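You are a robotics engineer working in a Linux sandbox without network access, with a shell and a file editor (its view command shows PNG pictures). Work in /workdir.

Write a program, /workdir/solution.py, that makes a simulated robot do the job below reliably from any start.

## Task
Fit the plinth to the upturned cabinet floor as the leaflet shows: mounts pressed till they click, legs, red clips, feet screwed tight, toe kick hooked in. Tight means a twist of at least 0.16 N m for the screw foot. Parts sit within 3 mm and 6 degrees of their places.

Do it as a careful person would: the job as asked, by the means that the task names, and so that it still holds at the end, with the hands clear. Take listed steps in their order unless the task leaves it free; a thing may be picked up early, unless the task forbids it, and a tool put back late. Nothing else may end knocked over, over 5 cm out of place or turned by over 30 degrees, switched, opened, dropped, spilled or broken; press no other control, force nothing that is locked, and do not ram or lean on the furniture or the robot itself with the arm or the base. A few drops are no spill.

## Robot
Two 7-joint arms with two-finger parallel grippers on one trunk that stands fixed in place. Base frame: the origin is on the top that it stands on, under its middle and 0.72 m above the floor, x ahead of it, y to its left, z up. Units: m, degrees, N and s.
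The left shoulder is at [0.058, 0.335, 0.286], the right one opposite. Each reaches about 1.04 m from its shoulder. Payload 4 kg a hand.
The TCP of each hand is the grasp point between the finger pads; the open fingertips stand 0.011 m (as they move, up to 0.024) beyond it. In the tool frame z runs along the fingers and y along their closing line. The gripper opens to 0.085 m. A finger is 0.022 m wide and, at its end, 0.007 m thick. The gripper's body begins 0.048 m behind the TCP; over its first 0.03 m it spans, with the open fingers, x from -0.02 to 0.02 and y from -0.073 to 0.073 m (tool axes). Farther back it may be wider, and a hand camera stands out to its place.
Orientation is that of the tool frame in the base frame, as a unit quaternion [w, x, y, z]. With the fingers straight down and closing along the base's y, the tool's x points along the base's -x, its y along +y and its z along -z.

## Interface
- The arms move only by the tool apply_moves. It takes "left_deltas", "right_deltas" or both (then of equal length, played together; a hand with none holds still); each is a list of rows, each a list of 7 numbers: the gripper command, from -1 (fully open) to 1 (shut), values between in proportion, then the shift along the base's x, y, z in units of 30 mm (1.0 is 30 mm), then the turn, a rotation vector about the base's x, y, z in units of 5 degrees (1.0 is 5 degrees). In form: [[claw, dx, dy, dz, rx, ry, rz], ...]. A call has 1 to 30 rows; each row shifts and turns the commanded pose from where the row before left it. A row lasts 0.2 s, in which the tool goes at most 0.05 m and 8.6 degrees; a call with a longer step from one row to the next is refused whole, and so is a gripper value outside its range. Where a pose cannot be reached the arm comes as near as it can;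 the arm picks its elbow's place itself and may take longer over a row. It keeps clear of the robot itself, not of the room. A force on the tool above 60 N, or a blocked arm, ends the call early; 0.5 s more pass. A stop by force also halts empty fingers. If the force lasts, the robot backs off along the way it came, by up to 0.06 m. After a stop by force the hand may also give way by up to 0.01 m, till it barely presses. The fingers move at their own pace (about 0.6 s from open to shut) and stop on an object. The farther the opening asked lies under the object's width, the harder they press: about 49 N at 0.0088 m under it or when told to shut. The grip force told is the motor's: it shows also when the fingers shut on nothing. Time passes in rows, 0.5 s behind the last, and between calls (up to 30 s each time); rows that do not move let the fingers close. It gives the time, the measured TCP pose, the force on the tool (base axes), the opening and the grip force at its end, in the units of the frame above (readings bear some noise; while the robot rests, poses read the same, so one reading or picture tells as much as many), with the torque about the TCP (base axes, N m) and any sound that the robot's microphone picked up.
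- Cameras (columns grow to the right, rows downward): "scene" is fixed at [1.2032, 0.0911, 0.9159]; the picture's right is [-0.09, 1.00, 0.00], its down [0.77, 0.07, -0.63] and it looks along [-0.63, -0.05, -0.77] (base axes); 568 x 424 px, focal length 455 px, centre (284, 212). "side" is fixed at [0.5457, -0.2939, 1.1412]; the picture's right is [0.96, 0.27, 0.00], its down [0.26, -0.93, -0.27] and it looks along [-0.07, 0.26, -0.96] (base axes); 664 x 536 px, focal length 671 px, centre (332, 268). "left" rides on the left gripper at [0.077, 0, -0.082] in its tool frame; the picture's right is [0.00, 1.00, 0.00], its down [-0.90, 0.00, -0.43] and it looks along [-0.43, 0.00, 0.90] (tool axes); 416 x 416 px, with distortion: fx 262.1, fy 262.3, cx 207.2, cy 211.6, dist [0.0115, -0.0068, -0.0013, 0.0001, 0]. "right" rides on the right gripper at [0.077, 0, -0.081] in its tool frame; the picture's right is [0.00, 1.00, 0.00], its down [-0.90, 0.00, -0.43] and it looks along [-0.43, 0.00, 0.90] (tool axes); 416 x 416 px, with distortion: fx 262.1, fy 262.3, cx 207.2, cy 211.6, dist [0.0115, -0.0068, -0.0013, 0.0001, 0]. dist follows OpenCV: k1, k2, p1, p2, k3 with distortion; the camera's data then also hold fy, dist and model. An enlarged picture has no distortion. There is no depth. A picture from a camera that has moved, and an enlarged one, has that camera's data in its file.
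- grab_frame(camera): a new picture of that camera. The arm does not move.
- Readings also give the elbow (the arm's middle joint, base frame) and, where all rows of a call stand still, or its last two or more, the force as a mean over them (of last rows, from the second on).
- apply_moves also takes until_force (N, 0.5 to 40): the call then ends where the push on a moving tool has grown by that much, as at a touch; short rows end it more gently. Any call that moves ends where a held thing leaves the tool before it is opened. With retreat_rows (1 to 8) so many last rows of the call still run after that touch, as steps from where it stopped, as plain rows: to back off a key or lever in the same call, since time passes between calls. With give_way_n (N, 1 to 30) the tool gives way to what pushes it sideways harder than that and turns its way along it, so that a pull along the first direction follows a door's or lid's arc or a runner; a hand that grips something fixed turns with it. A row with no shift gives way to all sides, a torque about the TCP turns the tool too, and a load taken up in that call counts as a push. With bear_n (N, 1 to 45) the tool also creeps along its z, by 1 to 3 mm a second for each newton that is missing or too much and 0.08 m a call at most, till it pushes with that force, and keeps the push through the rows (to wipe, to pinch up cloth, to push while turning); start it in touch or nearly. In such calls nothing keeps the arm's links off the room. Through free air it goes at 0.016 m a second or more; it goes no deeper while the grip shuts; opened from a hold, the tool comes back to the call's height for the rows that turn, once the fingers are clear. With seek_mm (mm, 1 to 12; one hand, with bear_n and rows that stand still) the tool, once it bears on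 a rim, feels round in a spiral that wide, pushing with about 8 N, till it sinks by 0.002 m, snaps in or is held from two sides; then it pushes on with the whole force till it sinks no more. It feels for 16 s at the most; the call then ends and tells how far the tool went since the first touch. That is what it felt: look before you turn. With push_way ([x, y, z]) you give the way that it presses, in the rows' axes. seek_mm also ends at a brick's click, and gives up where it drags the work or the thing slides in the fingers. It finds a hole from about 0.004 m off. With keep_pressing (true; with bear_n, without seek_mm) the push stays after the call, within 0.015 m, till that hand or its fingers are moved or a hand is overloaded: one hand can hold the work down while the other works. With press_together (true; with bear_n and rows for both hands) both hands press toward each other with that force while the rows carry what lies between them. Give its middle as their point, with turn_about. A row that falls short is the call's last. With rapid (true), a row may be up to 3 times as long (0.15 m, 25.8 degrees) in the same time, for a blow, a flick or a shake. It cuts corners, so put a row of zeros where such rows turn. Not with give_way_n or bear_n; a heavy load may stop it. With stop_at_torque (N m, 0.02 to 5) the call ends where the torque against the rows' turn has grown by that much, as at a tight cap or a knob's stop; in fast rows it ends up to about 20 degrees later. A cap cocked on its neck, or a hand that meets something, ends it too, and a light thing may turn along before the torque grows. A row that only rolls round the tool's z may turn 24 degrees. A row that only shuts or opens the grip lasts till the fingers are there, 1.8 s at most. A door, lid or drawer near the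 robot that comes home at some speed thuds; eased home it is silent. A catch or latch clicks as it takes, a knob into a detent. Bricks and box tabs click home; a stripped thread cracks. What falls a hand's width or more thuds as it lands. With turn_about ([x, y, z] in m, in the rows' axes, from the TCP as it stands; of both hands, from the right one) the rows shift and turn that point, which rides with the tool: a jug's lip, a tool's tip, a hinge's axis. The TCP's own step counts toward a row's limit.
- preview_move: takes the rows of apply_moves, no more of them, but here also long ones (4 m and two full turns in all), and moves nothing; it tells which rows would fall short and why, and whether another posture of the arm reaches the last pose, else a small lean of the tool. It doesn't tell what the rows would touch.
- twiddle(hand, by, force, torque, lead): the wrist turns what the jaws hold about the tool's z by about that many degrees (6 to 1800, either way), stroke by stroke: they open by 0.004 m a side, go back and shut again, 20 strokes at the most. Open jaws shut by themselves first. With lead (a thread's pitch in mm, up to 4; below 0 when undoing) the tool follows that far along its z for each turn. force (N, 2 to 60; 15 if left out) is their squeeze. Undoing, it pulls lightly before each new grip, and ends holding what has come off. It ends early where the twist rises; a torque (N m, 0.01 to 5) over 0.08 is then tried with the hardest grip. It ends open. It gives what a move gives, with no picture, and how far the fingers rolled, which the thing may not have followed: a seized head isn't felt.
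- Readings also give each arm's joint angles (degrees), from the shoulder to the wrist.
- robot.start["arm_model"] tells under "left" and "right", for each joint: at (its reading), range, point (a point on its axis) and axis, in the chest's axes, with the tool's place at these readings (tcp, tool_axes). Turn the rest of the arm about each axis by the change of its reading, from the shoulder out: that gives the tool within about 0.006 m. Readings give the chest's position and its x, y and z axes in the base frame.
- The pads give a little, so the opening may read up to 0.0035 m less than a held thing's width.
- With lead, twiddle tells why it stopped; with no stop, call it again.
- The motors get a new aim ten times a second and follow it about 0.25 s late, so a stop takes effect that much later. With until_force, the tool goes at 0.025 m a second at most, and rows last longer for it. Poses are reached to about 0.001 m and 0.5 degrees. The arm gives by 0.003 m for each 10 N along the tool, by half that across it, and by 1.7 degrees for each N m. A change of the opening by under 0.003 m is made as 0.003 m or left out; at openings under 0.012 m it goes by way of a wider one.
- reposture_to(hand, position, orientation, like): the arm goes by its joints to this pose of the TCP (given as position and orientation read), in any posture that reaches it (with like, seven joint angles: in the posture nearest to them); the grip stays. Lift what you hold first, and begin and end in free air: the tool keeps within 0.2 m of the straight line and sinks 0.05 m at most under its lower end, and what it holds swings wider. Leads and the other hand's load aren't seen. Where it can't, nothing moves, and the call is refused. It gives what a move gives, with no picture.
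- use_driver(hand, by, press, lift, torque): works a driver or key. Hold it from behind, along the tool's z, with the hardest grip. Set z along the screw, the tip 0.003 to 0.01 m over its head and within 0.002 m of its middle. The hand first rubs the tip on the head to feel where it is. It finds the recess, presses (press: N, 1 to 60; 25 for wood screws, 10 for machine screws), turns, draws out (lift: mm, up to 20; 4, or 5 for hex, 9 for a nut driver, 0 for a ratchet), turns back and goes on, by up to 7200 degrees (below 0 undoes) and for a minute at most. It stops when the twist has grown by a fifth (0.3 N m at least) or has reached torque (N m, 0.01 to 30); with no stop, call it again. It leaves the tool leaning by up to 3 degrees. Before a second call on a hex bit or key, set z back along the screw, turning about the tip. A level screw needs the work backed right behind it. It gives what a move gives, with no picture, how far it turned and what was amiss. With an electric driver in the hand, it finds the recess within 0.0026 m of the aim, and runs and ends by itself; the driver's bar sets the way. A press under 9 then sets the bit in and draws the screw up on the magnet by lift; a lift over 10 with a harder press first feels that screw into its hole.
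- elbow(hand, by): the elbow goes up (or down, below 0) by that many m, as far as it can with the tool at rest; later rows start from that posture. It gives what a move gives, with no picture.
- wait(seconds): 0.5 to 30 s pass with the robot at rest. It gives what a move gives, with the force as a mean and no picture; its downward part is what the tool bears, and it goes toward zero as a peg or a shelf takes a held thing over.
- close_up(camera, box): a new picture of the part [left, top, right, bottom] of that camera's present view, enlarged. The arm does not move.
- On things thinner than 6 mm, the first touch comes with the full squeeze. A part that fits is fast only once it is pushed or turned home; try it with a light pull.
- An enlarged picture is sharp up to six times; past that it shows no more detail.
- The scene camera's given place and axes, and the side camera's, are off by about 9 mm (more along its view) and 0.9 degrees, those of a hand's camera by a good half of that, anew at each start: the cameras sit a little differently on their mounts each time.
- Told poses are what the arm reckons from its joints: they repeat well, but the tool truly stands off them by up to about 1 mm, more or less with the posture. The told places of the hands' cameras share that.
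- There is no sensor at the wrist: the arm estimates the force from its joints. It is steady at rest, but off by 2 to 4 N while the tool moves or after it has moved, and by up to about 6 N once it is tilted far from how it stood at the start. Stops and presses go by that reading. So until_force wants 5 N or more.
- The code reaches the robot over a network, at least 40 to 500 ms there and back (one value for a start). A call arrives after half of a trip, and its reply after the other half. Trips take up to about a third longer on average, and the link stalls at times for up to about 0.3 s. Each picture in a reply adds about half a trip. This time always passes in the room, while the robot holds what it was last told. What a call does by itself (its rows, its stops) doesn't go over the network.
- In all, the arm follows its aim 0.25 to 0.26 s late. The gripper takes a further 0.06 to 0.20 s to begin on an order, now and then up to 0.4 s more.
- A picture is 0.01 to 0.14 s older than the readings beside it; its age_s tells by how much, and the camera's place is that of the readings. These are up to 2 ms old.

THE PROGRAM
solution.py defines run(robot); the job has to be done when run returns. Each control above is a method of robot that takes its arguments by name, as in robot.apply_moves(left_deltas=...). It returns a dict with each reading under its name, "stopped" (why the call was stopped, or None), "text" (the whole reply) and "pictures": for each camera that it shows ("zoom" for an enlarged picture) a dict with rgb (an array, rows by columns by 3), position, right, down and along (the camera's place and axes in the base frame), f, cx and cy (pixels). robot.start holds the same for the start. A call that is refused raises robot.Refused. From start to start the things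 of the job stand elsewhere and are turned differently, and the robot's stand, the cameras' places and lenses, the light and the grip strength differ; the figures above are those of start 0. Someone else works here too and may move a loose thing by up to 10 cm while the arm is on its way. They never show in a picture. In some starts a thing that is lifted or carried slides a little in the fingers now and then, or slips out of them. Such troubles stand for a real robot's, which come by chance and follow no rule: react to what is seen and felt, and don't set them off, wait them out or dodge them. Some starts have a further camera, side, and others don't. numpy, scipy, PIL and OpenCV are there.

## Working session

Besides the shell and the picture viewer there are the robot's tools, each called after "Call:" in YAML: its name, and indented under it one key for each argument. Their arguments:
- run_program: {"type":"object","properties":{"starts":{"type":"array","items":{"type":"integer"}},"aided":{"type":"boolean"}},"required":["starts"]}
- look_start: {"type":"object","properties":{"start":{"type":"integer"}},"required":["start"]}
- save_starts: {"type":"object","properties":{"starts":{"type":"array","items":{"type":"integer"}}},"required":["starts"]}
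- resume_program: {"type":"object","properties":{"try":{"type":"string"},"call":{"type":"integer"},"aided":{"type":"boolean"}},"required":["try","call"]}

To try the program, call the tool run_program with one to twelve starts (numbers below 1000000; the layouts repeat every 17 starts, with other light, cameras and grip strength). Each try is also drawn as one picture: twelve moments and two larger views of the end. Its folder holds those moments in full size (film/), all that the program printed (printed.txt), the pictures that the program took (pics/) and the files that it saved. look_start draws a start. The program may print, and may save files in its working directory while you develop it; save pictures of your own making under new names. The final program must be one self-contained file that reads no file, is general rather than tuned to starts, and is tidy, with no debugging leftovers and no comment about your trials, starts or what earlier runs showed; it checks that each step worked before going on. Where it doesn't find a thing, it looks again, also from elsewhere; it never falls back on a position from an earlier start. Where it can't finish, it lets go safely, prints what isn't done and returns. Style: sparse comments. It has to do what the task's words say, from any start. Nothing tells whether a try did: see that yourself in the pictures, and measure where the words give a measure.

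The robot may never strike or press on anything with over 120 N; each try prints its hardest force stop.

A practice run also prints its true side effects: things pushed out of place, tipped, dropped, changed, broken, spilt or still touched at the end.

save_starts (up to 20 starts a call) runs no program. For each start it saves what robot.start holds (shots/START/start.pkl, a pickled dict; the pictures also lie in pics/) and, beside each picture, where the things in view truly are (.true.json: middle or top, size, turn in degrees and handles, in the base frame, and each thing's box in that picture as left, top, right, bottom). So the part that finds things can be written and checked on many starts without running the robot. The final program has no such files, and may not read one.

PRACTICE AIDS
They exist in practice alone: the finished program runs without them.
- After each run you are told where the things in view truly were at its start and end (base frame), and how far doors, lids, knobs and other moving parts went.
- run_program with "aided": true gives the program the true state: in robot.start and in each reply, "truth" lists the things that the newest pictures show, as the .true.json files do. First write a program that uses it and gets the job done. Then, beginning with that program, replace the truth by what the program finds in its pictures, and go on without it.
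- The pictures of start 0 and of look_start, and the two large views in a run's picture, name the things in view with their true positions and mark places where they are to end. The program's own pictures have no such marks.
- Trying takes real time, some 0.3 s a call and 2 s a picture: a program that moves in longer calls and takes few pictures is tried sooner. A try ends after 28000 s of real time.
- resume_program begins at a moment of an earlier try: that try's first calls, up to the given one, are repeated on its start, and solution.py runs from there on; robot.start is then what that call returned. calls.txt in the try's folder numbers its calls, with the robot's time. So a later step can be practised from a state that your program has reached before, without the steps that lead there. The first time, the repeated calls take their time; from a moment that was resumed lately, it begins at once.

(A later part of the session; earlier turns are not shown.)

```bash
cd /workdir && cat src/e_models.py src/f_parts.py src/h_floor.py
```

```text
# ---------------------------------------------------------------- solids (given in mm)

def slab(x0, x1, y0, y1, z0, z1):
    return np.array([x0 + x1, y0 + y1, z0 + z1, abs(x1 - x0), abs(y1 - y0), abs(z1 - z0), 0, 0]) / 2 * MM


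def rod(r, z0, z1, x=0, y=0):
    return np.array([x, y, (z0 + z1) / 2, 0, 0, (z1 - z0) / 2, r, 0]) * MM


def extent(solids):
    return solids[:, 3:6] + solids[:, 6:7] * (1, 1, 0) + solids[:, 7:]


def distance(solids, points):
    """Signed distance to solids: rows of middle, half size, radius in plan and radius all round."""
    x, y, z = (abs(points[..., k] - solids[:, k].reshape((-1,) + (1,) * (points.ndim - 1))).T - solids[:, k + 3]
               for k in range(3))

    def corner(a, b):
        return np.sqrt(np.maximum(a, 0) ** 2 + np.maximum(b, 0) ** 2) + np.minimum(np.maximum(a, b), 0)

    return (corner(corner(x, y) - solids[:, 6], z) - solids[:, 7]).T.min(0)


def balls(solids, largest=0.02):
    """Spheres that fill the solids and stand out of them a little."""
    found = []
    for middle, half in zip(solids[:, :3], extent(solids)):
        r = np.clip(half.min(), 0.00325, largest)
        spans = [np.linspace(-h + 0.6 * r, h - 0.6 * r, int(np.ceil((h - 0.6 * r) / r * 1.25)) + 1)
                 if h > 1.05 * r else [0.0] for h in half]
        found += [(*(middle + p), r) for p in itertools.product(*spans)]
    return np.array(found)


def carried(T, spheres):
    centres = place(T, spheres[:, :3])
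    return np.concatenate([centres, np.broadcast_to(spheres[:, 3:], centres.shape[:-1] + (1,))], -1)


def outline(solids):
    """The shape of the solids, for what they hide."""
    rings = [[circle(r, z + s * hz, x, y) if r else rect(hx, hy, z + s * hz, x, y) for s in (-1, 1)]
             for x, y, z, hx, hy, hz, r, _ in solids / MM]
    return Shape(rings, spacing=100)


class Body:
    def __init__(self, solids, T=np.eye(4), shape=None):
        self.solids, self.T, self.shape = np.array(solids), T, shape
        self.low = (self.solids[:, :3] - extent(self.solids)).min(0)
        self.high = (self.solids[:, :3] + extent(self.solids)).max(0)


def clearance(bodies, spheres, most=0.03):
    """The least gap between each set of spheres and the bodies or the bench top."""
    flat = np.ascontiguousarray(spheres.reshape(-1, 4).T)
    centres, radii = flat[:3], flat[3]
    gaps = np.minimum(centres[2] - radii, most)
    low, high = (centres - radii).min(1), (centres + radii).max(1)
    for body in bodies:
        middle = place(body.T, (body.low + body.high) / 2)
        reach = abs(body.T[:3, :3]) @ (body.high - body.low) / 2 + most
        if (middle + reach > low).all() and (middle - reach < high).all():
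            near = np.flatnonzero(abs(centres[2] - middle[2]) - radii < reach[2])
            for k in (0, 1):
                near = near[abs(centres[k, near] - middle[k]) - radii[near] < reach[k]]
            local = (centres[:, near].T - body.T[:3, 3]) @ body.T[:3, :3]
            gaps[near] = np.minimum(gaps[near], distance(body.solids, local) - radii[near])
    return gaps.reshape(spheres.shape[:-1]).min(-1)


# ---------------------------------------------------------------- the gripper

FULL_OPEN = 0.085


def fingertip(width):
    """How far the fingertips stand beyond the TCP."""
    return np.sqrt(0.05715 ** 2 - (width / 2 - 0.005) ** 2) - 0.0325


class Hand:
    """The gripper at an opening of so many whole millimetres."""

    def __init__(self, opening):
        h, t = opening / 2, fingertip(opening * MM) / MM
        fingers = [slab(-x, x, s * y0, s * y1, z0, z1) for s in (1, -1) for x, y0, y1, z0, z1 in (
            (11, h, h + 6.5, t - 42.5, t), (8, h + 6.5, h + 13, t - 42, t - 8),
            (18, h + 4, h + 30, t - 64, t - 44), (14, 36, max(61, h + 28), -100, t - 60))]
        self.front = np.array(fingers + [slab(-20, 20, -42, 42, -90, -51)])
        self.solids = np.vstack([self.front, slab(-36, 36, -36, 36, -150, -92), slab(-54, -31, -14, 14, -120, -78),
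                                 slab(40, 96, -15, 15, -122, -80), slab(0, 76, -45, 45, -195, -150)])
        self.balls = balls(self.solids)
        self.balls[:, 3] += 0.004 * (self.balls[:, 2] < -0.07)

    def shape(self):
        return outline(self.front)


@functools.cache
def hand_at(opening):
    return Hand(opening)


def hand(width):
    return hand_at(int(np.clip(round(width / MM), 0, 85)))


# ---------------------------------------------------------------- the jig, from the middle of the floor

FLOOR_TOP = 0.032
CORNERS = np.array([(x, y, 0) for y in (-45, 65) for x in (-115, 115)]) * MM
HOLES = np.array([corner + (x, 0, FLOOR_TOP) for corner in CORNERS for x in (-0.016, 0.016)])
JIG = np.array([slab(-160, 160, -105, 105, 14, 32), slab(-440, 440, -140, 190, 0, 14),
                slab(-390, -210, -112.5, 37.5, 14, 28), slab(185, 415, 85, 135, 14, 29),
                slab(-110, 110, -117, 117, 14, 26), slab(-172, 172, -63, 63, 14, 26)]
               + [slab(x - 9, x + 9, y - 6, y + 6, 14, 42) for x in (-60, 60) for y in (144, 168)])
JIG_SHAPE = outline(JIG)
BENCH = np.array([(-640, -185), (640, 620)]) * MM
NEXT_TABLE = np.array([slab(653, 1400, -450, 470, 0, 182), slab(695, 1400, -450, 470, 182, 290)])
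# ---------------------------------------------------------------- the parts, each upright about its own middle

class Kind:
    """What a kind of part looks like, what room it takes and where it can be gripped."""

    def __init__(self, name, colour, folds, shape, solids, sites, twins=(), rests=None, bare=None):
        self.name, self.colour, self.shape, self.sites, self.twins = name, colour, shape, sites, twins
        self.solids = np.array(solids)
        self.balls = balls(self.solids, max(0.008, shape.radius / 12))
        self.turns = pose(R=turn(Z, np.arange(folds) * 360 / folds))
        self.round = folds > 4
        self.grain = max(0.003, shape.radius / 16)
        self.signs = np.where(bare(*shape.skin[0].T / MM), -1, 1) if bare else np.ones(len(shape.skin[0]))
        if rests is None:
            k = np.arange(200)
            ups = turn(Z, 137.508 * k) @ turn(Y, np.degrees(np.arccos(1 - k / 99.5)))
            self.attitudes = (ups[:, None] @ turn(Z, np.arange(0, 360 / folds, 15))).reshape(-1, 3, 3)
        else:
            self.attitudes = (turn(Z, np.arange(0, 360, 4))[:, None] @ turn(X, rests)).reshape(-1, 3, 3)

    def grasps(self):
        """Tool poses in the part's frame, the widths they hold and the cost of a small contact."""
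        found = []
        for middle, axis, width in self.sites:
            width, tip = width * MM, fingertip(width * MM)
            pads = np.array(list(itertools.product(
                (-width / 2, width / 2), np.arange(-10, 11, 2) * MM, tip - np.arange(3, 36, 2) * MM)))[:, [1, 0, 2]]
            for pitch, depth in itertools.product(range(0, 360, 15), range(-6, 25, 3)):
                R = turn(axis, pitch) @ np.column_stack([np.cross(Z, axis), axis, -Z])
                T = pose(np.multiply(middle, MM) + R[:, 2] * (depth * MM - tip), R)
                area = 4 * (distance(self.solids, place(T, pads)) < 0.8 * MM).reshape(2, -1).sum(1).min()
                skin = place(inv(T), self.shape.skin[0])
                if area > 30 and distance(hand(width + 0.004).front, skin).min() > 1.6 * MM and all(
                        distance(hand(width + 0.012).front, skin + back * Z).min() > 0.002 for back in (0, 0.012, 0.03)):
                    found.append((T, width, 200 / area))
        return tuple(np.array(column) for column in zip(*found))

    def nearest(self, T, like):
        """The same pose, given by the one of its equal turns that is most like another."""
        if self.round:
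            return pose(T[:3, 3], align(like[:3, 2], T[:3, 2]) @ like[:3, :3])
        return max(T @ self.turns, key=lambda option: np.sum(option[:3, :3] * like[:3, :3]))

    def apart(self, a, b):
        """Distance and angle between two poses."""
        a = self.nearest(a, b)
        return np.linalg.norm(a[:3, 3] - b[:3, 3]), np.linalg.norm(rotvec(a[:3, :3] @ b[:3, :3].T))

    def near(self, a, b, millimetres, degrees):
        return bool(np.less(self.apart(a, b), (millimetres * MM, degrees)).all())


def tube(outer, inner, mouth, y=0):
    return [rect(h, h, z, y=y) for h, z in (
        (outer, -8), (outer, 8), (mouth, 8), (inner, 8 - mouth + inner), (inner, -8), (outer, -8))]


def walls(outer, inner, z0, z1):
    return ([slab(s * inner, s * outer, -outer, outer, z0, z1) for s in (1, -1)]
            + [slab(-outer, outer, s * inner, s * outer, z0, z1) for s in (1, -1)])


NUDGES = [pose((x * MM, y * MM, 0), turn(Z, a)) for x, y, a in (
    (5, 0, 0), (-5, 0, 0), (0, 4, 1.5), (0, 4, -1.5), (0, -4, 1.5), (0, -4, -1.5), (0, 8, 0), (0, -8, 0))]
PINS = np.array([(x, 18.25, -22.3) for x in (-115, 115)]) * MM
MOUNT = Kind("mount", "black", 2, Shape(
    [block(-27.83, 27.83, -21.8, 21.8, -5.3, -1.4),
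     [rect(h, h, z) for h, z in ((18, -1.4), (18, 18), (14.85, 18), (13.35, 16.5), (13.35, -1))]]
    + [[circle(1.6, -18, x), circle(3.8, -12, x), circle(3.8, -5.3, x)] for x in (-16, 16)]),
    [slab(-28, 28, -22, 22, -6, -1), *walls(18, 13.35, -1, 18), rod(3.5, -18, -6, -16), rod(3.5, -18, -6, 16)],
    [((0, 0, 12.5), X, 36), ((0, 0, 12.5), Y, 36), ((0, 0, -3.5), X, 56), ((0, 0, -3.5), Y, 44)])
LEG = Kind("leg", "grey", 4, Shape(
    [[rect(h, h, z) for h, z in ((11.55, -41.5), (13, -38.5), (13, 25.5), (11.55, 28.5))],
     [circle(r, z, n=16) for r, z in ((5.5, 28.5), (5.5, 38.8), (5.1, 41.5))]]),
    [slab(-13, 13, -13, 13, -41.5, 28.5), rod(5.5, 28.5, 41.5)],
    [((0, 0, z), Y, 26) for z in (-22, -6, 8, 18)], [[pose((0, 0, z), turn(X, 180)) for z in (0, -0.013)]])
CLIP = Kind("clip", "red", 1, Shape(
    [tube(18, 13.35, 14.85), tube(8, 3.55, 5.6, -31), block(-6, 6, -23, -18, -8, 8)], 2,
    lambda x, y, z: (abs(x) < 5.9) & (abs(y + 20.5) < 2.6)),
    [*walls(18, 13.35, -8, 8), slab(-8, 8, -39, -23, -8, 8), slab(-6, 6, -23, -18, -8, 8)],
    [site for s in (1, -1) for site in (((0, 0, 0), s * X, 36), ((0, -10.5, 0), s * Y, 57))], [[pose(R=turn(Y, 180))]])
FOOT = Kind("foot", "black", 24, Shape(
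    [[circle(r, z, n=24) for r, z in ((6.3, 0), (6.3, -14), (13.1, -14), (13.1, 4), (21.3, 4), (21.3, 14))]]),
    [rod(13.1, -14, 4), rod(21.3, 4, 14)], [((0, 0, 9), Y, 42.6), ((0, 0, -9), Y, 26.2)])
KICK = Kind("toe kick", "green", 1, Shape(
    [block(-160, 160, -4.25, 4.25, -49, 49)] + [solid for x, y, z in PINS / MM for solid in (
        block(x - 9, x + 9, 4.25, 6.25, -7, 18.5), block(x - 6, x + 6, 6.25, 21.75, -8, -5),
        [circle(r, h, x, y, 8) for r, h in ((1.8, z), (3, z + 3), (3, -8))])], 5),
    [slab(-160, 160, -4.25, 4.25, -49, 49)] + [slab(x - 6, x + 6, 4, 22, -22, -5) for x in PINS[:, 0] / MM],
    [((0, 0, z), s * Y, 8.5) for z in (37, -37) for s in (1, -1)],
    [NUDGES, NUDGES[:6], [pose(R=turn(axis, 180)) for axis in (X, Y, Z)]],
    (0, 90, 180, 270), lambda x, y, z: abs(abs(y) - 4.25) > 0.01)
LEAFLET = Kind("leaflet", "white", 1, Shape([block(-210, 210, 0, 2, -148.5, 148.5)], 10),
               [slab(-212, 212, -2, 50, -150, 150)], [], [NUDGES], (-30,))


class Part(Body):
    def __init__(self, kind, T):
        super().__init__(kind.solids, T, kind.shape)
        self.kind = kind
        self.seated = False
# ---------------------------------------------------------------- the floor, and the cameras measured by it

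def grid(xs, ys, z=0.0):
    x, y = np.meshgrid(xs, ys)
    return np.stack([x, y, np.full(x.shape, z)], -1)


def dark_spots(view, middle, reach):
    """Round dark spots of a hole's size in the plane of the floor."""
    steps = np.arange(-reach, reach, MM)
    plane = grid(middle[0] + steps, middle[1] + steps, FLOOR_TOP)
    pixels = view.project(plane)
    grey = view.sample(pixels).mean(2)
    ground = cv2.medianBlur(grey.astype(np.uint8), 21) + 1.0
    dark = 1 - grey / ground
    inside = ((pixels > 4) & (pixels < view.size - 5)).all(-1)
    count, _, stats, centres = cv2.connectedComponentsWithStats(((dark > 0.33) & inside).astype(np.uint8))
    spots = []
    for (_, _, w, h, area), centre in zip(stats[1:], centres[1:]):
        u, v = centre.round().astype(int)
        if 25 < area < 95 and max(w, h) < 14 and area > 0.55 * w * h and 9 < min(u, v) and max(u, v) < len(steps) - 10:
            patch = np.s_[v - 9:v + 10, u - 9:u + 10]
            radius = np.linalg.norm(plane[patch] - plane[v, u], axis=-1)
            if inside[patch].all() and dark[patch][radius > 0.008].max() < 0.25:
                weight = np.clip(dark[patch] / dark[patch].max() - 0.25, 0, 0.4) * (radius < 0.008)
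                spots.append(np.tensordot(weight, plane[patch], 2) / weight.sum())
    return np.reshape(spots, (-1, 3))


def match_holes(spots, near=None, slack=0.0):
    """The floor's pose that puts most holes on spots, and the pairs (hole, spot)."""
    best = (0, None, [])
    spans = np.linalg.norm(spots[:, None] - spots, axis=-1)
    for a, b in itertools.combinations(range(len(HOLES)), 2):
        span = np.linalg.norm(HOLES[b] - HOLES[a])
        for i, j in np.argwhere(abs(spans - span) < 0.002 + 0.07 * span):
            R = turn(Z, heading(spots[j] - spots[i]) - heading(HOLES[b] - HOLES[a]))
            T = pose((spots[i] + spots[j] - R @ (HOLES[a] + HOLES[b])) / 2, R)
            if near is not None and (angle(R[:, 0], near[:3, 0]) > 5
                                     or np.linalg.norm(T[:3, 3] - near[:3, 3]) > slack):
                continue
            holes = spots[i] + (HOLES - HOLES[a]) @ R.T * spans[i, j] / span
            misses = np.linalg.norm(holes[:, None] - spots, axis=-1)
            merit = np.maximum(1 - (misses.min(1) / 0.008) ** 2, 0).sum()
            if merit > best[0]:
                best = merit, T, [(k, misses[k].argmin()) for k in np.flatnonzero(misses.min(1) < 0.007)]
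    return best[1:]


def find_floor(view):
    """The jig's pose, or None; the holes lie nearer to the floor's back edge than to its front."""
    T, pairs = match_holes(dark_spots(view, (0.55, 0), 0.55))
    if len(pairs) < 6:
        return None

    def colours(T, ys):
        points = place(T, grid(np.r_[-150:-115:5, 120:155:5] * MM, np.multiply(ys, MM), FLOOR_TOP).reshape(-1, 3))
        return np.log(view.sample(view.project(points)) + 5)

    middle = np.median(colours(T, (-10, 10, 30)), 0)
    options = T, T @ pose((0, 0.02, 0), turn(Z, 180))
    return min(options, key=lambda T: np.linalg.norm(colours(T, (-98, -94, -90)) - middle, axis=1).mean())


def calibrate(views, jig):
    """Fits the jig's pose and the cameras' mounts to the holes; gives the pose and each view's count."""
    return adjust(views, adjust(views, jig, 0.09, 6)[0], 0.015, 3)


def adjust(views, jig, slack, fewest):
    cameras = list(dict.fromkeys(view.camera for view in views))
    sightings = []
    for view in views:
        spots = dark_spots(view, jig[:3, 3], 0.17 + slack)
        pairs = match_holes(spots, jig, slack)[1] if len(spots) else []
        holes, found = np.array(pairs if len(pairs) >= fewest else np.zeros((0, 2)), int).T
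        sightings.append((HOLES[holes], (view.project(spots[found]) - view.centre) / view.f))

    spread = np.array([(5, 5, 5, 0.6, 0.6, 0.6)] * len(cameras) + [(0.4, 0.4, 0.4, 0.12, 0.12, 0.12)] * len(views))
    tools = np.array([view.tool for view in views])
    told = np.array([camera.told for camera in cameras])
    which = [cameras.index(view.camera) for view in views]

    def unpack(x):
        """The jig, the mounts and each view's pose; the arm stands off its readings a little in each."""
        offsets = x[3:].reshape(-1, 6) * spread
        errors = pose(offsets[:, :3] * MM, Rotation.from_rotvec(offsets[:, 3:], degrees=True).as_matrix())
        mounts = told @ errors[:len(cameras)]
        return jig @ pose((*x[:2] * MM, 0), turn(Z, x[2])), mounts, tools @ errors[len(cameras):] @ mounts[which]

    def misses(x):
        T, _, eyes = unpack(x)
        found = [x[3:]]
        for view, seen, (holes, rays) in zip(views, inv(eyes) @ T, sightings):
            q = place(seen, holes)
            found.append((q[:, :2] - rays * q[:, 2:]).ravel() / MM / (0.06 if view.camera.arm else 0.15))
        return np.concatenate(found)

    x = least_squares(misses, np.zeros(3 + spread.size), method="lm").x
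    T, mounts, eyes = unpack(least_squares(misses, x, loss="soft_l1", f_scale=2, x_scale="jac", max_nfev=60).x)
    for camera, mount in zip(cameras, mounts):
        camera.mount = mount
    for view, eye in zip(views, eyes):
        view.T = eye
    return T, [len(holes) for holes, _ in sightings]
```

```bash
cd /workdir && cat src/g_arm.py
```

```text
# ---------------------------------------------------------------- cameras and arms

def camera_pose(picture):
    axes = np.column_stack([picture[k] for k in ("right", "down", "along")])
    return pose(picture["position"], Rotation.from_matrix(axes).as_matrix())


class Camera:
    """A fixed camera, or one that rides on an arm; mount is its pose as measured."""

    def __init__(self, rig, name, arm=None):
        picture = rig.robot.start["pictures"][name]
        self.rig, self.name, self.arm = rig, name, arm
        self.told = inv(arm.T) @ camera_pose(picture) if arm else camera_pose(picture)
        self.mount = self.told
        self.f, self.centre = picture["f"], np.array([picture["cx"], picture["cy"]])
        self.size = np.array(picture["rgb"].shape[1::-1])

    def enlarge(self, low, high):
        box = [int(v) for v in (*low, *high)]
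        return self.rig.call("close_up", camera=self.name, box=box)["pictures"]["zoom"]

    def view(self, picture):
        tool = np.eye(4)
        if self.arm:
            tool = pose(self.arm.T[:3, 3], camera_pose(picture)[:3, :3] @ self.told[:3, :3].T)
        view = View(picture, self, tool)
        view.hands = [(hand(arm.width).shape, arm.T) for arm in self.rig.arms]
        view.links = np.vstack([spheres for arm in self.rig.arms for spheres in arm.links(arm.q)[:2]])
        return view

    def close_up(self, points):
        """A picture enlarged to just hold the points."""
        q = place(inv((self.arm.T if self.arm else np.eye(4)) @ self.mount), points)
        pixels = self.f * q[:, :2] / np.maximum(q[:, 2:], 0.02) + self.centre
        low, high = np.clip(pixels.min(0), 0, self.size), np.clip(pixels.max(0), 0, self.size)
        side = int(np.clip(1.1 * (high - low).max() + 16, 80, self.size.min()))
        low = np.clip((low + high - side) // 2, 0, self.size - side)
        return self.view(self.enlarge(low, low + side))

    def panorama(self, tiles=2):
        """The whole view, put together from enlarged tiles."""
        size, span = self.size * tiles, self.size // tiles + 4
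        whole = {"f": self.f * tiles, "cx": self.centre[0] * tiles, "cy": self.centre[1] * tiles}
        rgb = np.zeros((size[1], size[0], 3), np.uint8)
        for cell in itertools.product(range(tiles), repeat=2):
            low = np.array(cell) * (self.size - span) // (tiles - 1)
            tile = self.enlarge(low, low + span)
            s = whole["f"] / tile["f"]
            warp = np.array([[s, 0, whole["cx"] - 0.5 - s * (tile["cx"] - 0.5)],
                             [0, s, whole["cy"] - 0.5 - s * (tile["cy"] - 0.5)]])
            (u0, v0), (u1, v1) = np.array(cell) * self.size, (np.array(cell) + 1) * self.size
            rgb[v0:v1, u0:u1] = cv2.warpAffine(tile["rgb"], warp, tuple(size), flags=cv2.INTER_CUBIC,
                                               borderMode=cv2.BORDER_REPLICATE)[v0:v1, u0:u1]
        return self.view({**tile, **whole, "rgb": rgb})


class Arm(Chain):
    LEVERS = np.radians([0.8, 0.8, 0.6, 0.6, 0.35, 0.35, 0.17])

    def __init__(self, rig, side):
        start = rig.robot.start
        points = start["arm_model"][side]["point"]
        super().__init__(np.add(start["chest position"], (*points[0][:2], points[1][2])))
        self.rig, self.side = rig, side
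        self.load = self.grip = self.held = None
        self.read(start)
        self.claw, self.aim = -1.0, self.T
        self.camera = Camera(rig, side, self)
        column = np.array([rod(50, 0, 335, *self.shoulder[:2] / MM)])
        self.column = Body(column, shape=outline(column))

    def read(self, reply):
        if f"{self.side}_position" in reply:
            w, x, y, z = reply[f"{self.side}_orientation"]
            self.T = pose(reply[f"{self.side}_position"], Rotation.from_quat([x, y, z, w]).as_matrix())
            self.q = self.signs * reply[f"{self.side}_joint angles"]
            self.width = reply[f"{self.side}_grip_width"]
            self.force = np.array(reply[f"{self.side}_wrist_force"])
            if self.load:
                self.load.T = self.T @ self.grip

    @property
    def holding(self):
        return self.load is not None and abs(self.width - self.held) < 0.004 + 0.1 * self.held

    @property
    def other(self):
        return next(arm for arm in self.rig.arms if arm is not self)

    # ---- where the arm has room

    def links(self, q):
        """Spheres along the upper arm, those beyond it up to the gripper, and the tool pose."""
        elbow, wrist, T = self.forward(q)

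        def along(a, b, shares, r):
            centres = a[..., None, :] + np.array(shares)[:, None] * (b - a)[..., None, :]
            return np.concatenate([centres, np.full(centres.shape[:-1] + (1,), r)], -1)

        upper = along(self.shoulder + 0 * elbow, elbow, np.linspace(0.2, 1, 8), 0.062)
        lower = np.concatenate([along(elbow, wrist, np.linspace(0.15, 1, 7), 0.056),
                                along(wrist, T[..., :3, 3], (0.13, 0.26, 0.39, 0.5), 0.052)], -2)
        return upper, lower, T

    def bodies(self, q=None):
        """This arm as an obstacle."""
        upper, lower, T = self.links(self.q if q is None else q)
        spheres = np.vstack([upper, lower])
        return [Body(np.column_stack([spheres[:, :3], np.zeros((len(spheres), 4)), spheres[:, 3] + 0.01])),
                Body(hand(self.width).solids, T)] + ([Body(self.load.solids, T @ self.grip)] if self.load else [])

    def link_room(self, q, bodies):
        upper, lower, T = self.links(q)
        fist = carried(T, np.array([(0, 0, -0.08, 0.07), (0.07, 0, -0.1, 0.03), (0.05, 0, -0.17, 0.045)]))
        far = np.concatenate([lower[..., 4:, :], fist], -2)
        fold = np.linalg.norm(far[..., None, :3] - upper[..., None, :5, :3], axis=-1) - far[..., 3:] - 0.062
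        return np.minimum.reduce([clearance(bodies, np.concatenate([upper, lower], -2)) - 0.005,
                                  clearance([self.column], lower) - 0.005, fold.min((-1, -2))])

    def room(self, q, bodies):
        """The least gap of the arm, as it is gripping now, in each posture."""
        spheres = hand(self.width).balls
        if self.load:
            spheres = np.vstack([spheres, carried(self.grip, self.load.kind.balls)])
        return np.minimum(self.link_room(q, bodies),
                          clearance(bodies + [self.column], carried(self.forward(q)[2], spheres)))

    def posture(self, poses, bodies, near=None):
        """Cost and joint angles of the best posture that goes through these tool poses in a row."""
        q, strain = self.postures(np.asarray(poses))
        cost = strain.max(0) + np.where((abs(np.diff(q, axis=0)) < 45).all((0, 2)), 0, np.inf)
        if near is not None:
            cost = cost + np.nan_to_num(abs(q[0] - near).max(-1)) / 150
        some = np.flatnonzero(np.isfinite(cost))
        if not len(some):
            return np.inf, None
        cost = cost[some] + cramp(self.link_room(q[:, some], bodies).min(0), 0.025)
        return cost.min(), q[0, some[cost.argmin()]] if np.isfinite(cost.min()) else None

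    def toll(self, a, b, bodies):
        """The cost of going straight between two postures: inf if not clear. A load is best kept low and inland."""
        steps = int(np.linalg.norm((b - a) * self.LEVERS) / 0.012) + 3
        q = np.linspace(a, b, steps)
        gaps = self.room(q, bodies)
        T = self.forward(q)[2]
        tips = (T @ self.grip if self.load else T)[:, :3, 3]
        leeway = 0.25 * np.linalg.norm(tips - tips[[0, -1], None], axis=-1)
        needed = np.minimum((gaps[[0, -1], None] + leeway).min(0), 0.02) - 0.002
        lowest = np.minimum((tips[[0, -1], 2, None] + leeway).min(0), 0.09 if self.load else 0.13) - 0.012
        if (gaps < needed).any() or (tips[:, 2] < lowest).any():
            return np.inf
        if not self.load:
            return 0.0
        inland = (place(inv(self.rig.jig), tips)[:, :2] - BENCH[0]).min(1)
        if inland.min() < min(inland[0], inland[-1], 0.11) - 0.02:
            return np.inf
        return duration(a, b) * np.mean(30 * np.maximum(tips[:, 2] - 0.1, 0) + 30 * np.maximum(0.18 - inland, 0))

    def nearest(self, T, q):
        """The posture for a tool pose that is most like another; that one if there is none."""
        options, strain = self.postures(T)
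        cost = strain + np.nan_to_num(abs(options - q).max(-1)) / 10
        return options[cost.argmin()] if np.isfinite(cost.min()) else q

    def waypoints(self, goal):
        """Postures along the tool's straight way to the goal, over it, and nearer to the shoulder."""
        nodes, line = [], np.linspace(self.q, goal, 4)
        tools = self.forward(line)[2]
        moves = [rise * Z for rise in (0.04, 0.1, 0.2)]
        if self.load:
            moves += [rise * Z + aside * self.rig.jig[:3, 1] for rise in (0, 0.02, 0.06) for aside in (0, 0.06)]
        for q, T, p in zip(line, tools, np.linspace(tools[0, :3, 3], tools[-1, :3, 3], 4)):
            nodes += [self.nearest(pose(p + move, T[:3, :3]), q) for move in moves]
        for q, T in zip(line[[0, -1]], tools[[0, -1]]):
            for p in np.linspace(T[:3, 3], self.shoulder * (1, 0.3, 1) + 0.4 * X, 4)[1:]:
                q = self.nearest(pose(p, T[:3, :3]), q)
                nodes.append(q)
        return nodes

    def route(self, goal, bodies):
        """Postures to go through on the way to the goal, or None."""
        toll = functools.cache(lambda i, k: self.toll(nodes[i], nodes[k], bodies))
        nodes = [self.q, goal]
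        if toll(0, 1) < 2:
            return [goal]
        nodes += self.waypoints(goal)
        random = np.random.default_rng(self.rig.calls)
        for extra in (0, 60, 150):
            fresh = self.q + random.uniform(0, 1, (extra, 1)) * (goal - self.q)
            fresh += random.normal((0, -15, 0, 0, 0, 0, 0), (20, 20, 20, 20, 20, 20, 45), (extra, 7))
            nodes += list(fresh[np.isfinite(self.strain(fresh))])
            q = np.array(nodes)
            times = duration(q[:, None], q) + 4 * np.maximum(self.forward(q)[2][:, 2, 3] - 0.2, 0)
            way = shortest(times, toll, {1, *np.flatnonzero(self.room(q, bodies) > 0.012)})
            if way:
                return q[way[1:]]
        return None

    # ---- moving

    def rows(self, rows, end, **options):
        """Plays rows that take the commanded pose to the end; tells why they stopped early, if they did."""
        rows = [[self.claw, *map(float, row)] for row in rows]
        reply = self.rig.call("apply_moves", **{f"{self.side}_deltas": rows}, **options)
        self.aim = self.T if reply["stopped"] else end
        return self.checked(reply)["stopped"]

    def checked(self, reply):
        if self.load and not self.holding:
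            raise Trouble(f"the {self.load.kind.name} slipped out of the {self.side} hand")
        return reply

    def slide(self, T, pace=0.04, **options):
        """A straight move, by so much a row."""
        shift, spin = T[:3, 3] - self.aim[:3, 3], rotvec(T[:3, :3] @ self.aim[:3, :3].T)
        count = int(np.clip(np.ceil(max(np.linalg.norm(shift) / pace, np.linalg.norm(spin) / 6)), 1, 30))
        return self.rows([np.r_[shift / 0.03, spin / 5] / count] * count, T, **options)

    def settle(self):
        """Comes to rest in free air, and takes note if the tool stands off its aim."""
        self.checked(self.rig.call("wait", seconds=0.5))
        if np.linalg.norm(self.T[:3, 3] - self.aim[:3, 3]) > 0.7 * MM or np.linalg.norm(
                rotvec(self.T[:3, :3] @ self.aim[:3, :3].T)) > 0.3:
            self.aim = self.T

    def jaws(self, width):
        self.claw = float(np.clip(1 - 2 * width / FULL_OPEN, -1, 1))
        self.rows([np.zeros(6)], self.aim)

    def swing(self, start, goal):
        """Goes straight by the joints, in pieces that are short enough for the robot to accept."""
        way = self.forward(np.linspace(start, goal, 15))[2]
        p = way[:, :3, 3]
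        stray = np.linalg.norm(p - np.linspace(p[0], p[-1], 15), axis=1).max()
        reply = None
        if stray < 0.16 and p[:, 2].min() > min(p[0, 2], p[-1, 2]) - 0.035:
            x, y, z, w = Rotation.from_matrix(way[-1, :3, :3]).as_quat().tolist()
            with contextlib.suppress(Trouble):
                reply = self.rig.call("reposture_to", hand=self.side, position=p[-1].tolist(),
                                      orientation=[w, x, y, z], like=(goal * self.signs).tolist())
        if reply:
            self.aim = self.T if reply["stopped"] else way[-1]
            stopped = self.checked(reply)["stopped"]
        elif abs(goal - start).max() < 12:
            stopped = self.slide(way[-1], pace=0.02)
        else:
            self.swing(start, (start + goal) / 2)
            return self.swing((start + goal) / 2, goal)
        if stopped:
            raise Trouble(f"the {self.side} arm was stopped on its way: {stopped}")

    def go(self, goal):
        way = self.route(goal, self.rig.obstacles(self) + self.other.bodies())
        if way is None:
            raise Trouble(f"no clear way for the {self.side} arm")
        for q in way:
            self.swing(self.q, q)
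        self.settle()

    def park(self):
        """Out to its own side, clear of the work and of the other arm."""
        home = pose(self.shoulder + (0.32, 0.24 * self.out, 0.13), turn(Z, 180 + 35 * self.out) @ DOWN)
        if np.linalg.norm(self.T[:3, 3] - home[:3, 3]) > 0.02:
            options = [(*self.posture([home @ pose(R=turn(Z, a))], self.rig.obstacles(self), self.q), a)
                       for a in range(-120, 121, 30)]
            self.go(min(options, key=lambda option: option[0] + abs(option[2]) / 200)[1])


def duration(a, b):
    return abs(a - b).max(-1) / 20 + 1.5


def shortest(times, toll, usable):
    """The cheapest way from node 0 to node 1, or None; each step's toll is worked out only when it matters."""
    queue, done = [(0.0, 0.0, True, [0])], set()
    while queue:
        bound, spent, paid, way = heapq.heappop(queue)
        if way[-1] in done or np.isinf(bound):
            continue
        if not paid:
            heapq.heappush(queue, (bound + toll(*way[-2:]), spent + toll(*way[-2:]), True, way))
        elif way[-1] == 1:
            return way
        else:
            done.add(way[-1])
            for k in usable - done:
                cost = spent + times[way[-1], k]
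                heapq.heappush(queue, (cost + times[k, 1] * (k != 1), cost, False, way + [k]))
    return None


def cramp(gap, wanted):
    """The cost of a gap that is smaller than wanted."""
    return np.where(gap > 0, 3 * np.maximum(1 - gap / wanted, 0) ** 2, np.inf)


def ranked(bounds, weigh, most=None):
    """Options from the cheapest up; weigh(k) gives (cost, plan), and the cost is never under bounds[k]."""
    waiting = []
    for k in np.argsort(bounds, kind="stable")[:np.isfinite(bounds).sum()][:most]:
        while waiting and waiting[0][0] <= bounds[k] + 0.1:
            yield heapq.heappop(waiting)[::2]
        cost, plan = weigh(k)
        if np.isfinite(cost):
            heapq.heappush(waiting, (cost, k, plan))
    yield from (option[::2] for option in sorted(waiting))


def least(*options):
    return min(options, key=lambda option: option[0])


def cheapest(bounds, weigh, most=None):
    return next(ranked(bounds, weigh, most), (np.inf, None))


class Rig:
    """The robot and what is known of the things round it."""

    def __init__(self, robot):
        self.robot = robot
        self.calls = 0
        self.heard = []
        self.arms = [Arm(self, side) for side in ("left", "right")]
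        self.fixed = [Camera(self, name) for name in ("scene", "side") if name in robot.start["pictures"]]
        mast = np.array([rod(48, 0, 70), rod(32, 70, 90), slab(-102, 69, -26, 26, 84, 112), rod(22, 110, 1200)])
        self.mast = Body(mast + (0, 0, 0, 0, 0, 0, 0, 0.004), shape=outline(mast))
        self.behind = [Body([slab(-600, 0, -22, 22, 110, 1200)]), Body([slab(-900, -350, -1500, 1500, 0, 1500)])]
        self.fixtures = [Body([slab(150, 1500, -1000, 1000, 0, 200)])]
        self.jig = None
        self.parts = []
        self.failures = []

    def call(self, name, **arguments):
        try:
            reply = getattr(self.robot, name)(**arguments)
        except self.robot.Refused as refusal:
            raise Trouble(f"{name} was refused: {refusal}") from None
        finally:
            self.calls += 1
        for arm in self.arms:
            arm.read(reply)
        if reply.get("heard"):
            self.heard.append(str(reply["heard"]))
        return reply

    def obstacles(self, arm=None, but=()):
        spared = (*but, *(one.load for one in self.arms))
        columns = [one.column for one in self.arms if one is not arm]
        return self.fixtures + [self.mast] + self.behind + columns + [part for part in self.parts if part not in spared]

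    def shunned(self, arm, tools):
        """A cost for tool poses that are like those in which this arm has failed."""
        cost = np.zeros(len(tools))
        for one, T in self.failures:
            alike = np.sum(tools[:, :3, :3] * T[:3, :3], (1, 2)) > 1 + 2 * np.cos(np.radians(25))
            cost += 2.0 * (one is arm) * (alike & (np.linalg.norm(tools[:, :3, 3] - T[:3, 3], axis=1) < 0.02))
        return cost

    def known(self, but=()):
        """The things that may hide a part."""
        bodies = self.fixtures + [self.mast] + [arm.column for arm in self.arms] + self.parts
        return [body for body in bodies if body.shape and body not in but]

    def viewpoint(self, arm, spots, distance, earlier):
        """The cost and posture for seeing the spots well, and otherwise than the earlier views."""
        middle = spots.mean(0)
        ways = np.array([turn(Z, a) @ turn(Y, b) @ Z for b in (12, 27, 42, 57) for a in range(0, 360, 30)])
        busy = arm.other.bodies() if arm.other.load else []
        eyes = middle + distance * ways
        lines = np.linspace(spots, eyes[:, None], 12, axis=2)[:, :, 1:]
        blockers = [(body.shape, body.T) for body in self.known() if not isinstance(body, Part) or body.kind is KICK]
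        hidden = np.mean([hidden_from(eye, spots, blockers) for eye in eyes] | (
            clearance(busy[:2], np.pad(lines, [(0, 0)] * 3 + [(0, 1)])) < 0), 1)
        for view in earlier:
            hidden += np.maximum(1 - angle(ways, view.eye - middle) / 45, 0) ** 2
        aimed = np.array([pose(middle + distance * way, align(Z, way) @ turn(Z, roll) @ DOWN @ turn(X, -9))
                          for way in ways for roll in range(0, 360, 30)])
        tools = aimed @ inv(arm.camera.mount)
        bounds = 12 * np.repeat(hidden, 12) + (angle(tools[:, :3, 2], -Z) / 40) ** 2
        for view in earlier:
            if view.camera is arm.camera:
                bounds += np.maximum(1 - angle(tools[:, :3, 0], view.tool[:3, 0]) / 90, 0) ** 2 * 3
        bodies = self.obstacles(arm) + busy

        def weigh(k):
            cost, q = arm.posture([tools[k]], bodies, arm.q)
            return cost + bounds[k] + (0 if q is None else cramp(arm.room(q, bodies) - 0.01, 0.02)), q

        return cheapest(bounds + arm.postures(tools)[1].min(-1), weigh, 400)

    def look(self, spots, distance, earlier=(), arms=None, tiles=2):
        """A new view of the spots by whichever hand's camera gets there best."""
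        options = [(*self.viewpoint(arm, spots, distance, earlier), arm) for arm in arms or self.arms if not arm.load]
        cost, q, arm = least(*options)
        if not np.isfinite(cost):
            raise Trouble("no place to look from")
        if not arm.other.load:
            arm.other.park()
        arm.go(q)
        if arm.claw > -1:
            arm.jaws(FULL_OPEN)
        return arm.camera.panorama(tiles) if tiles > 1 else arm.camera.close_up(spots)
```

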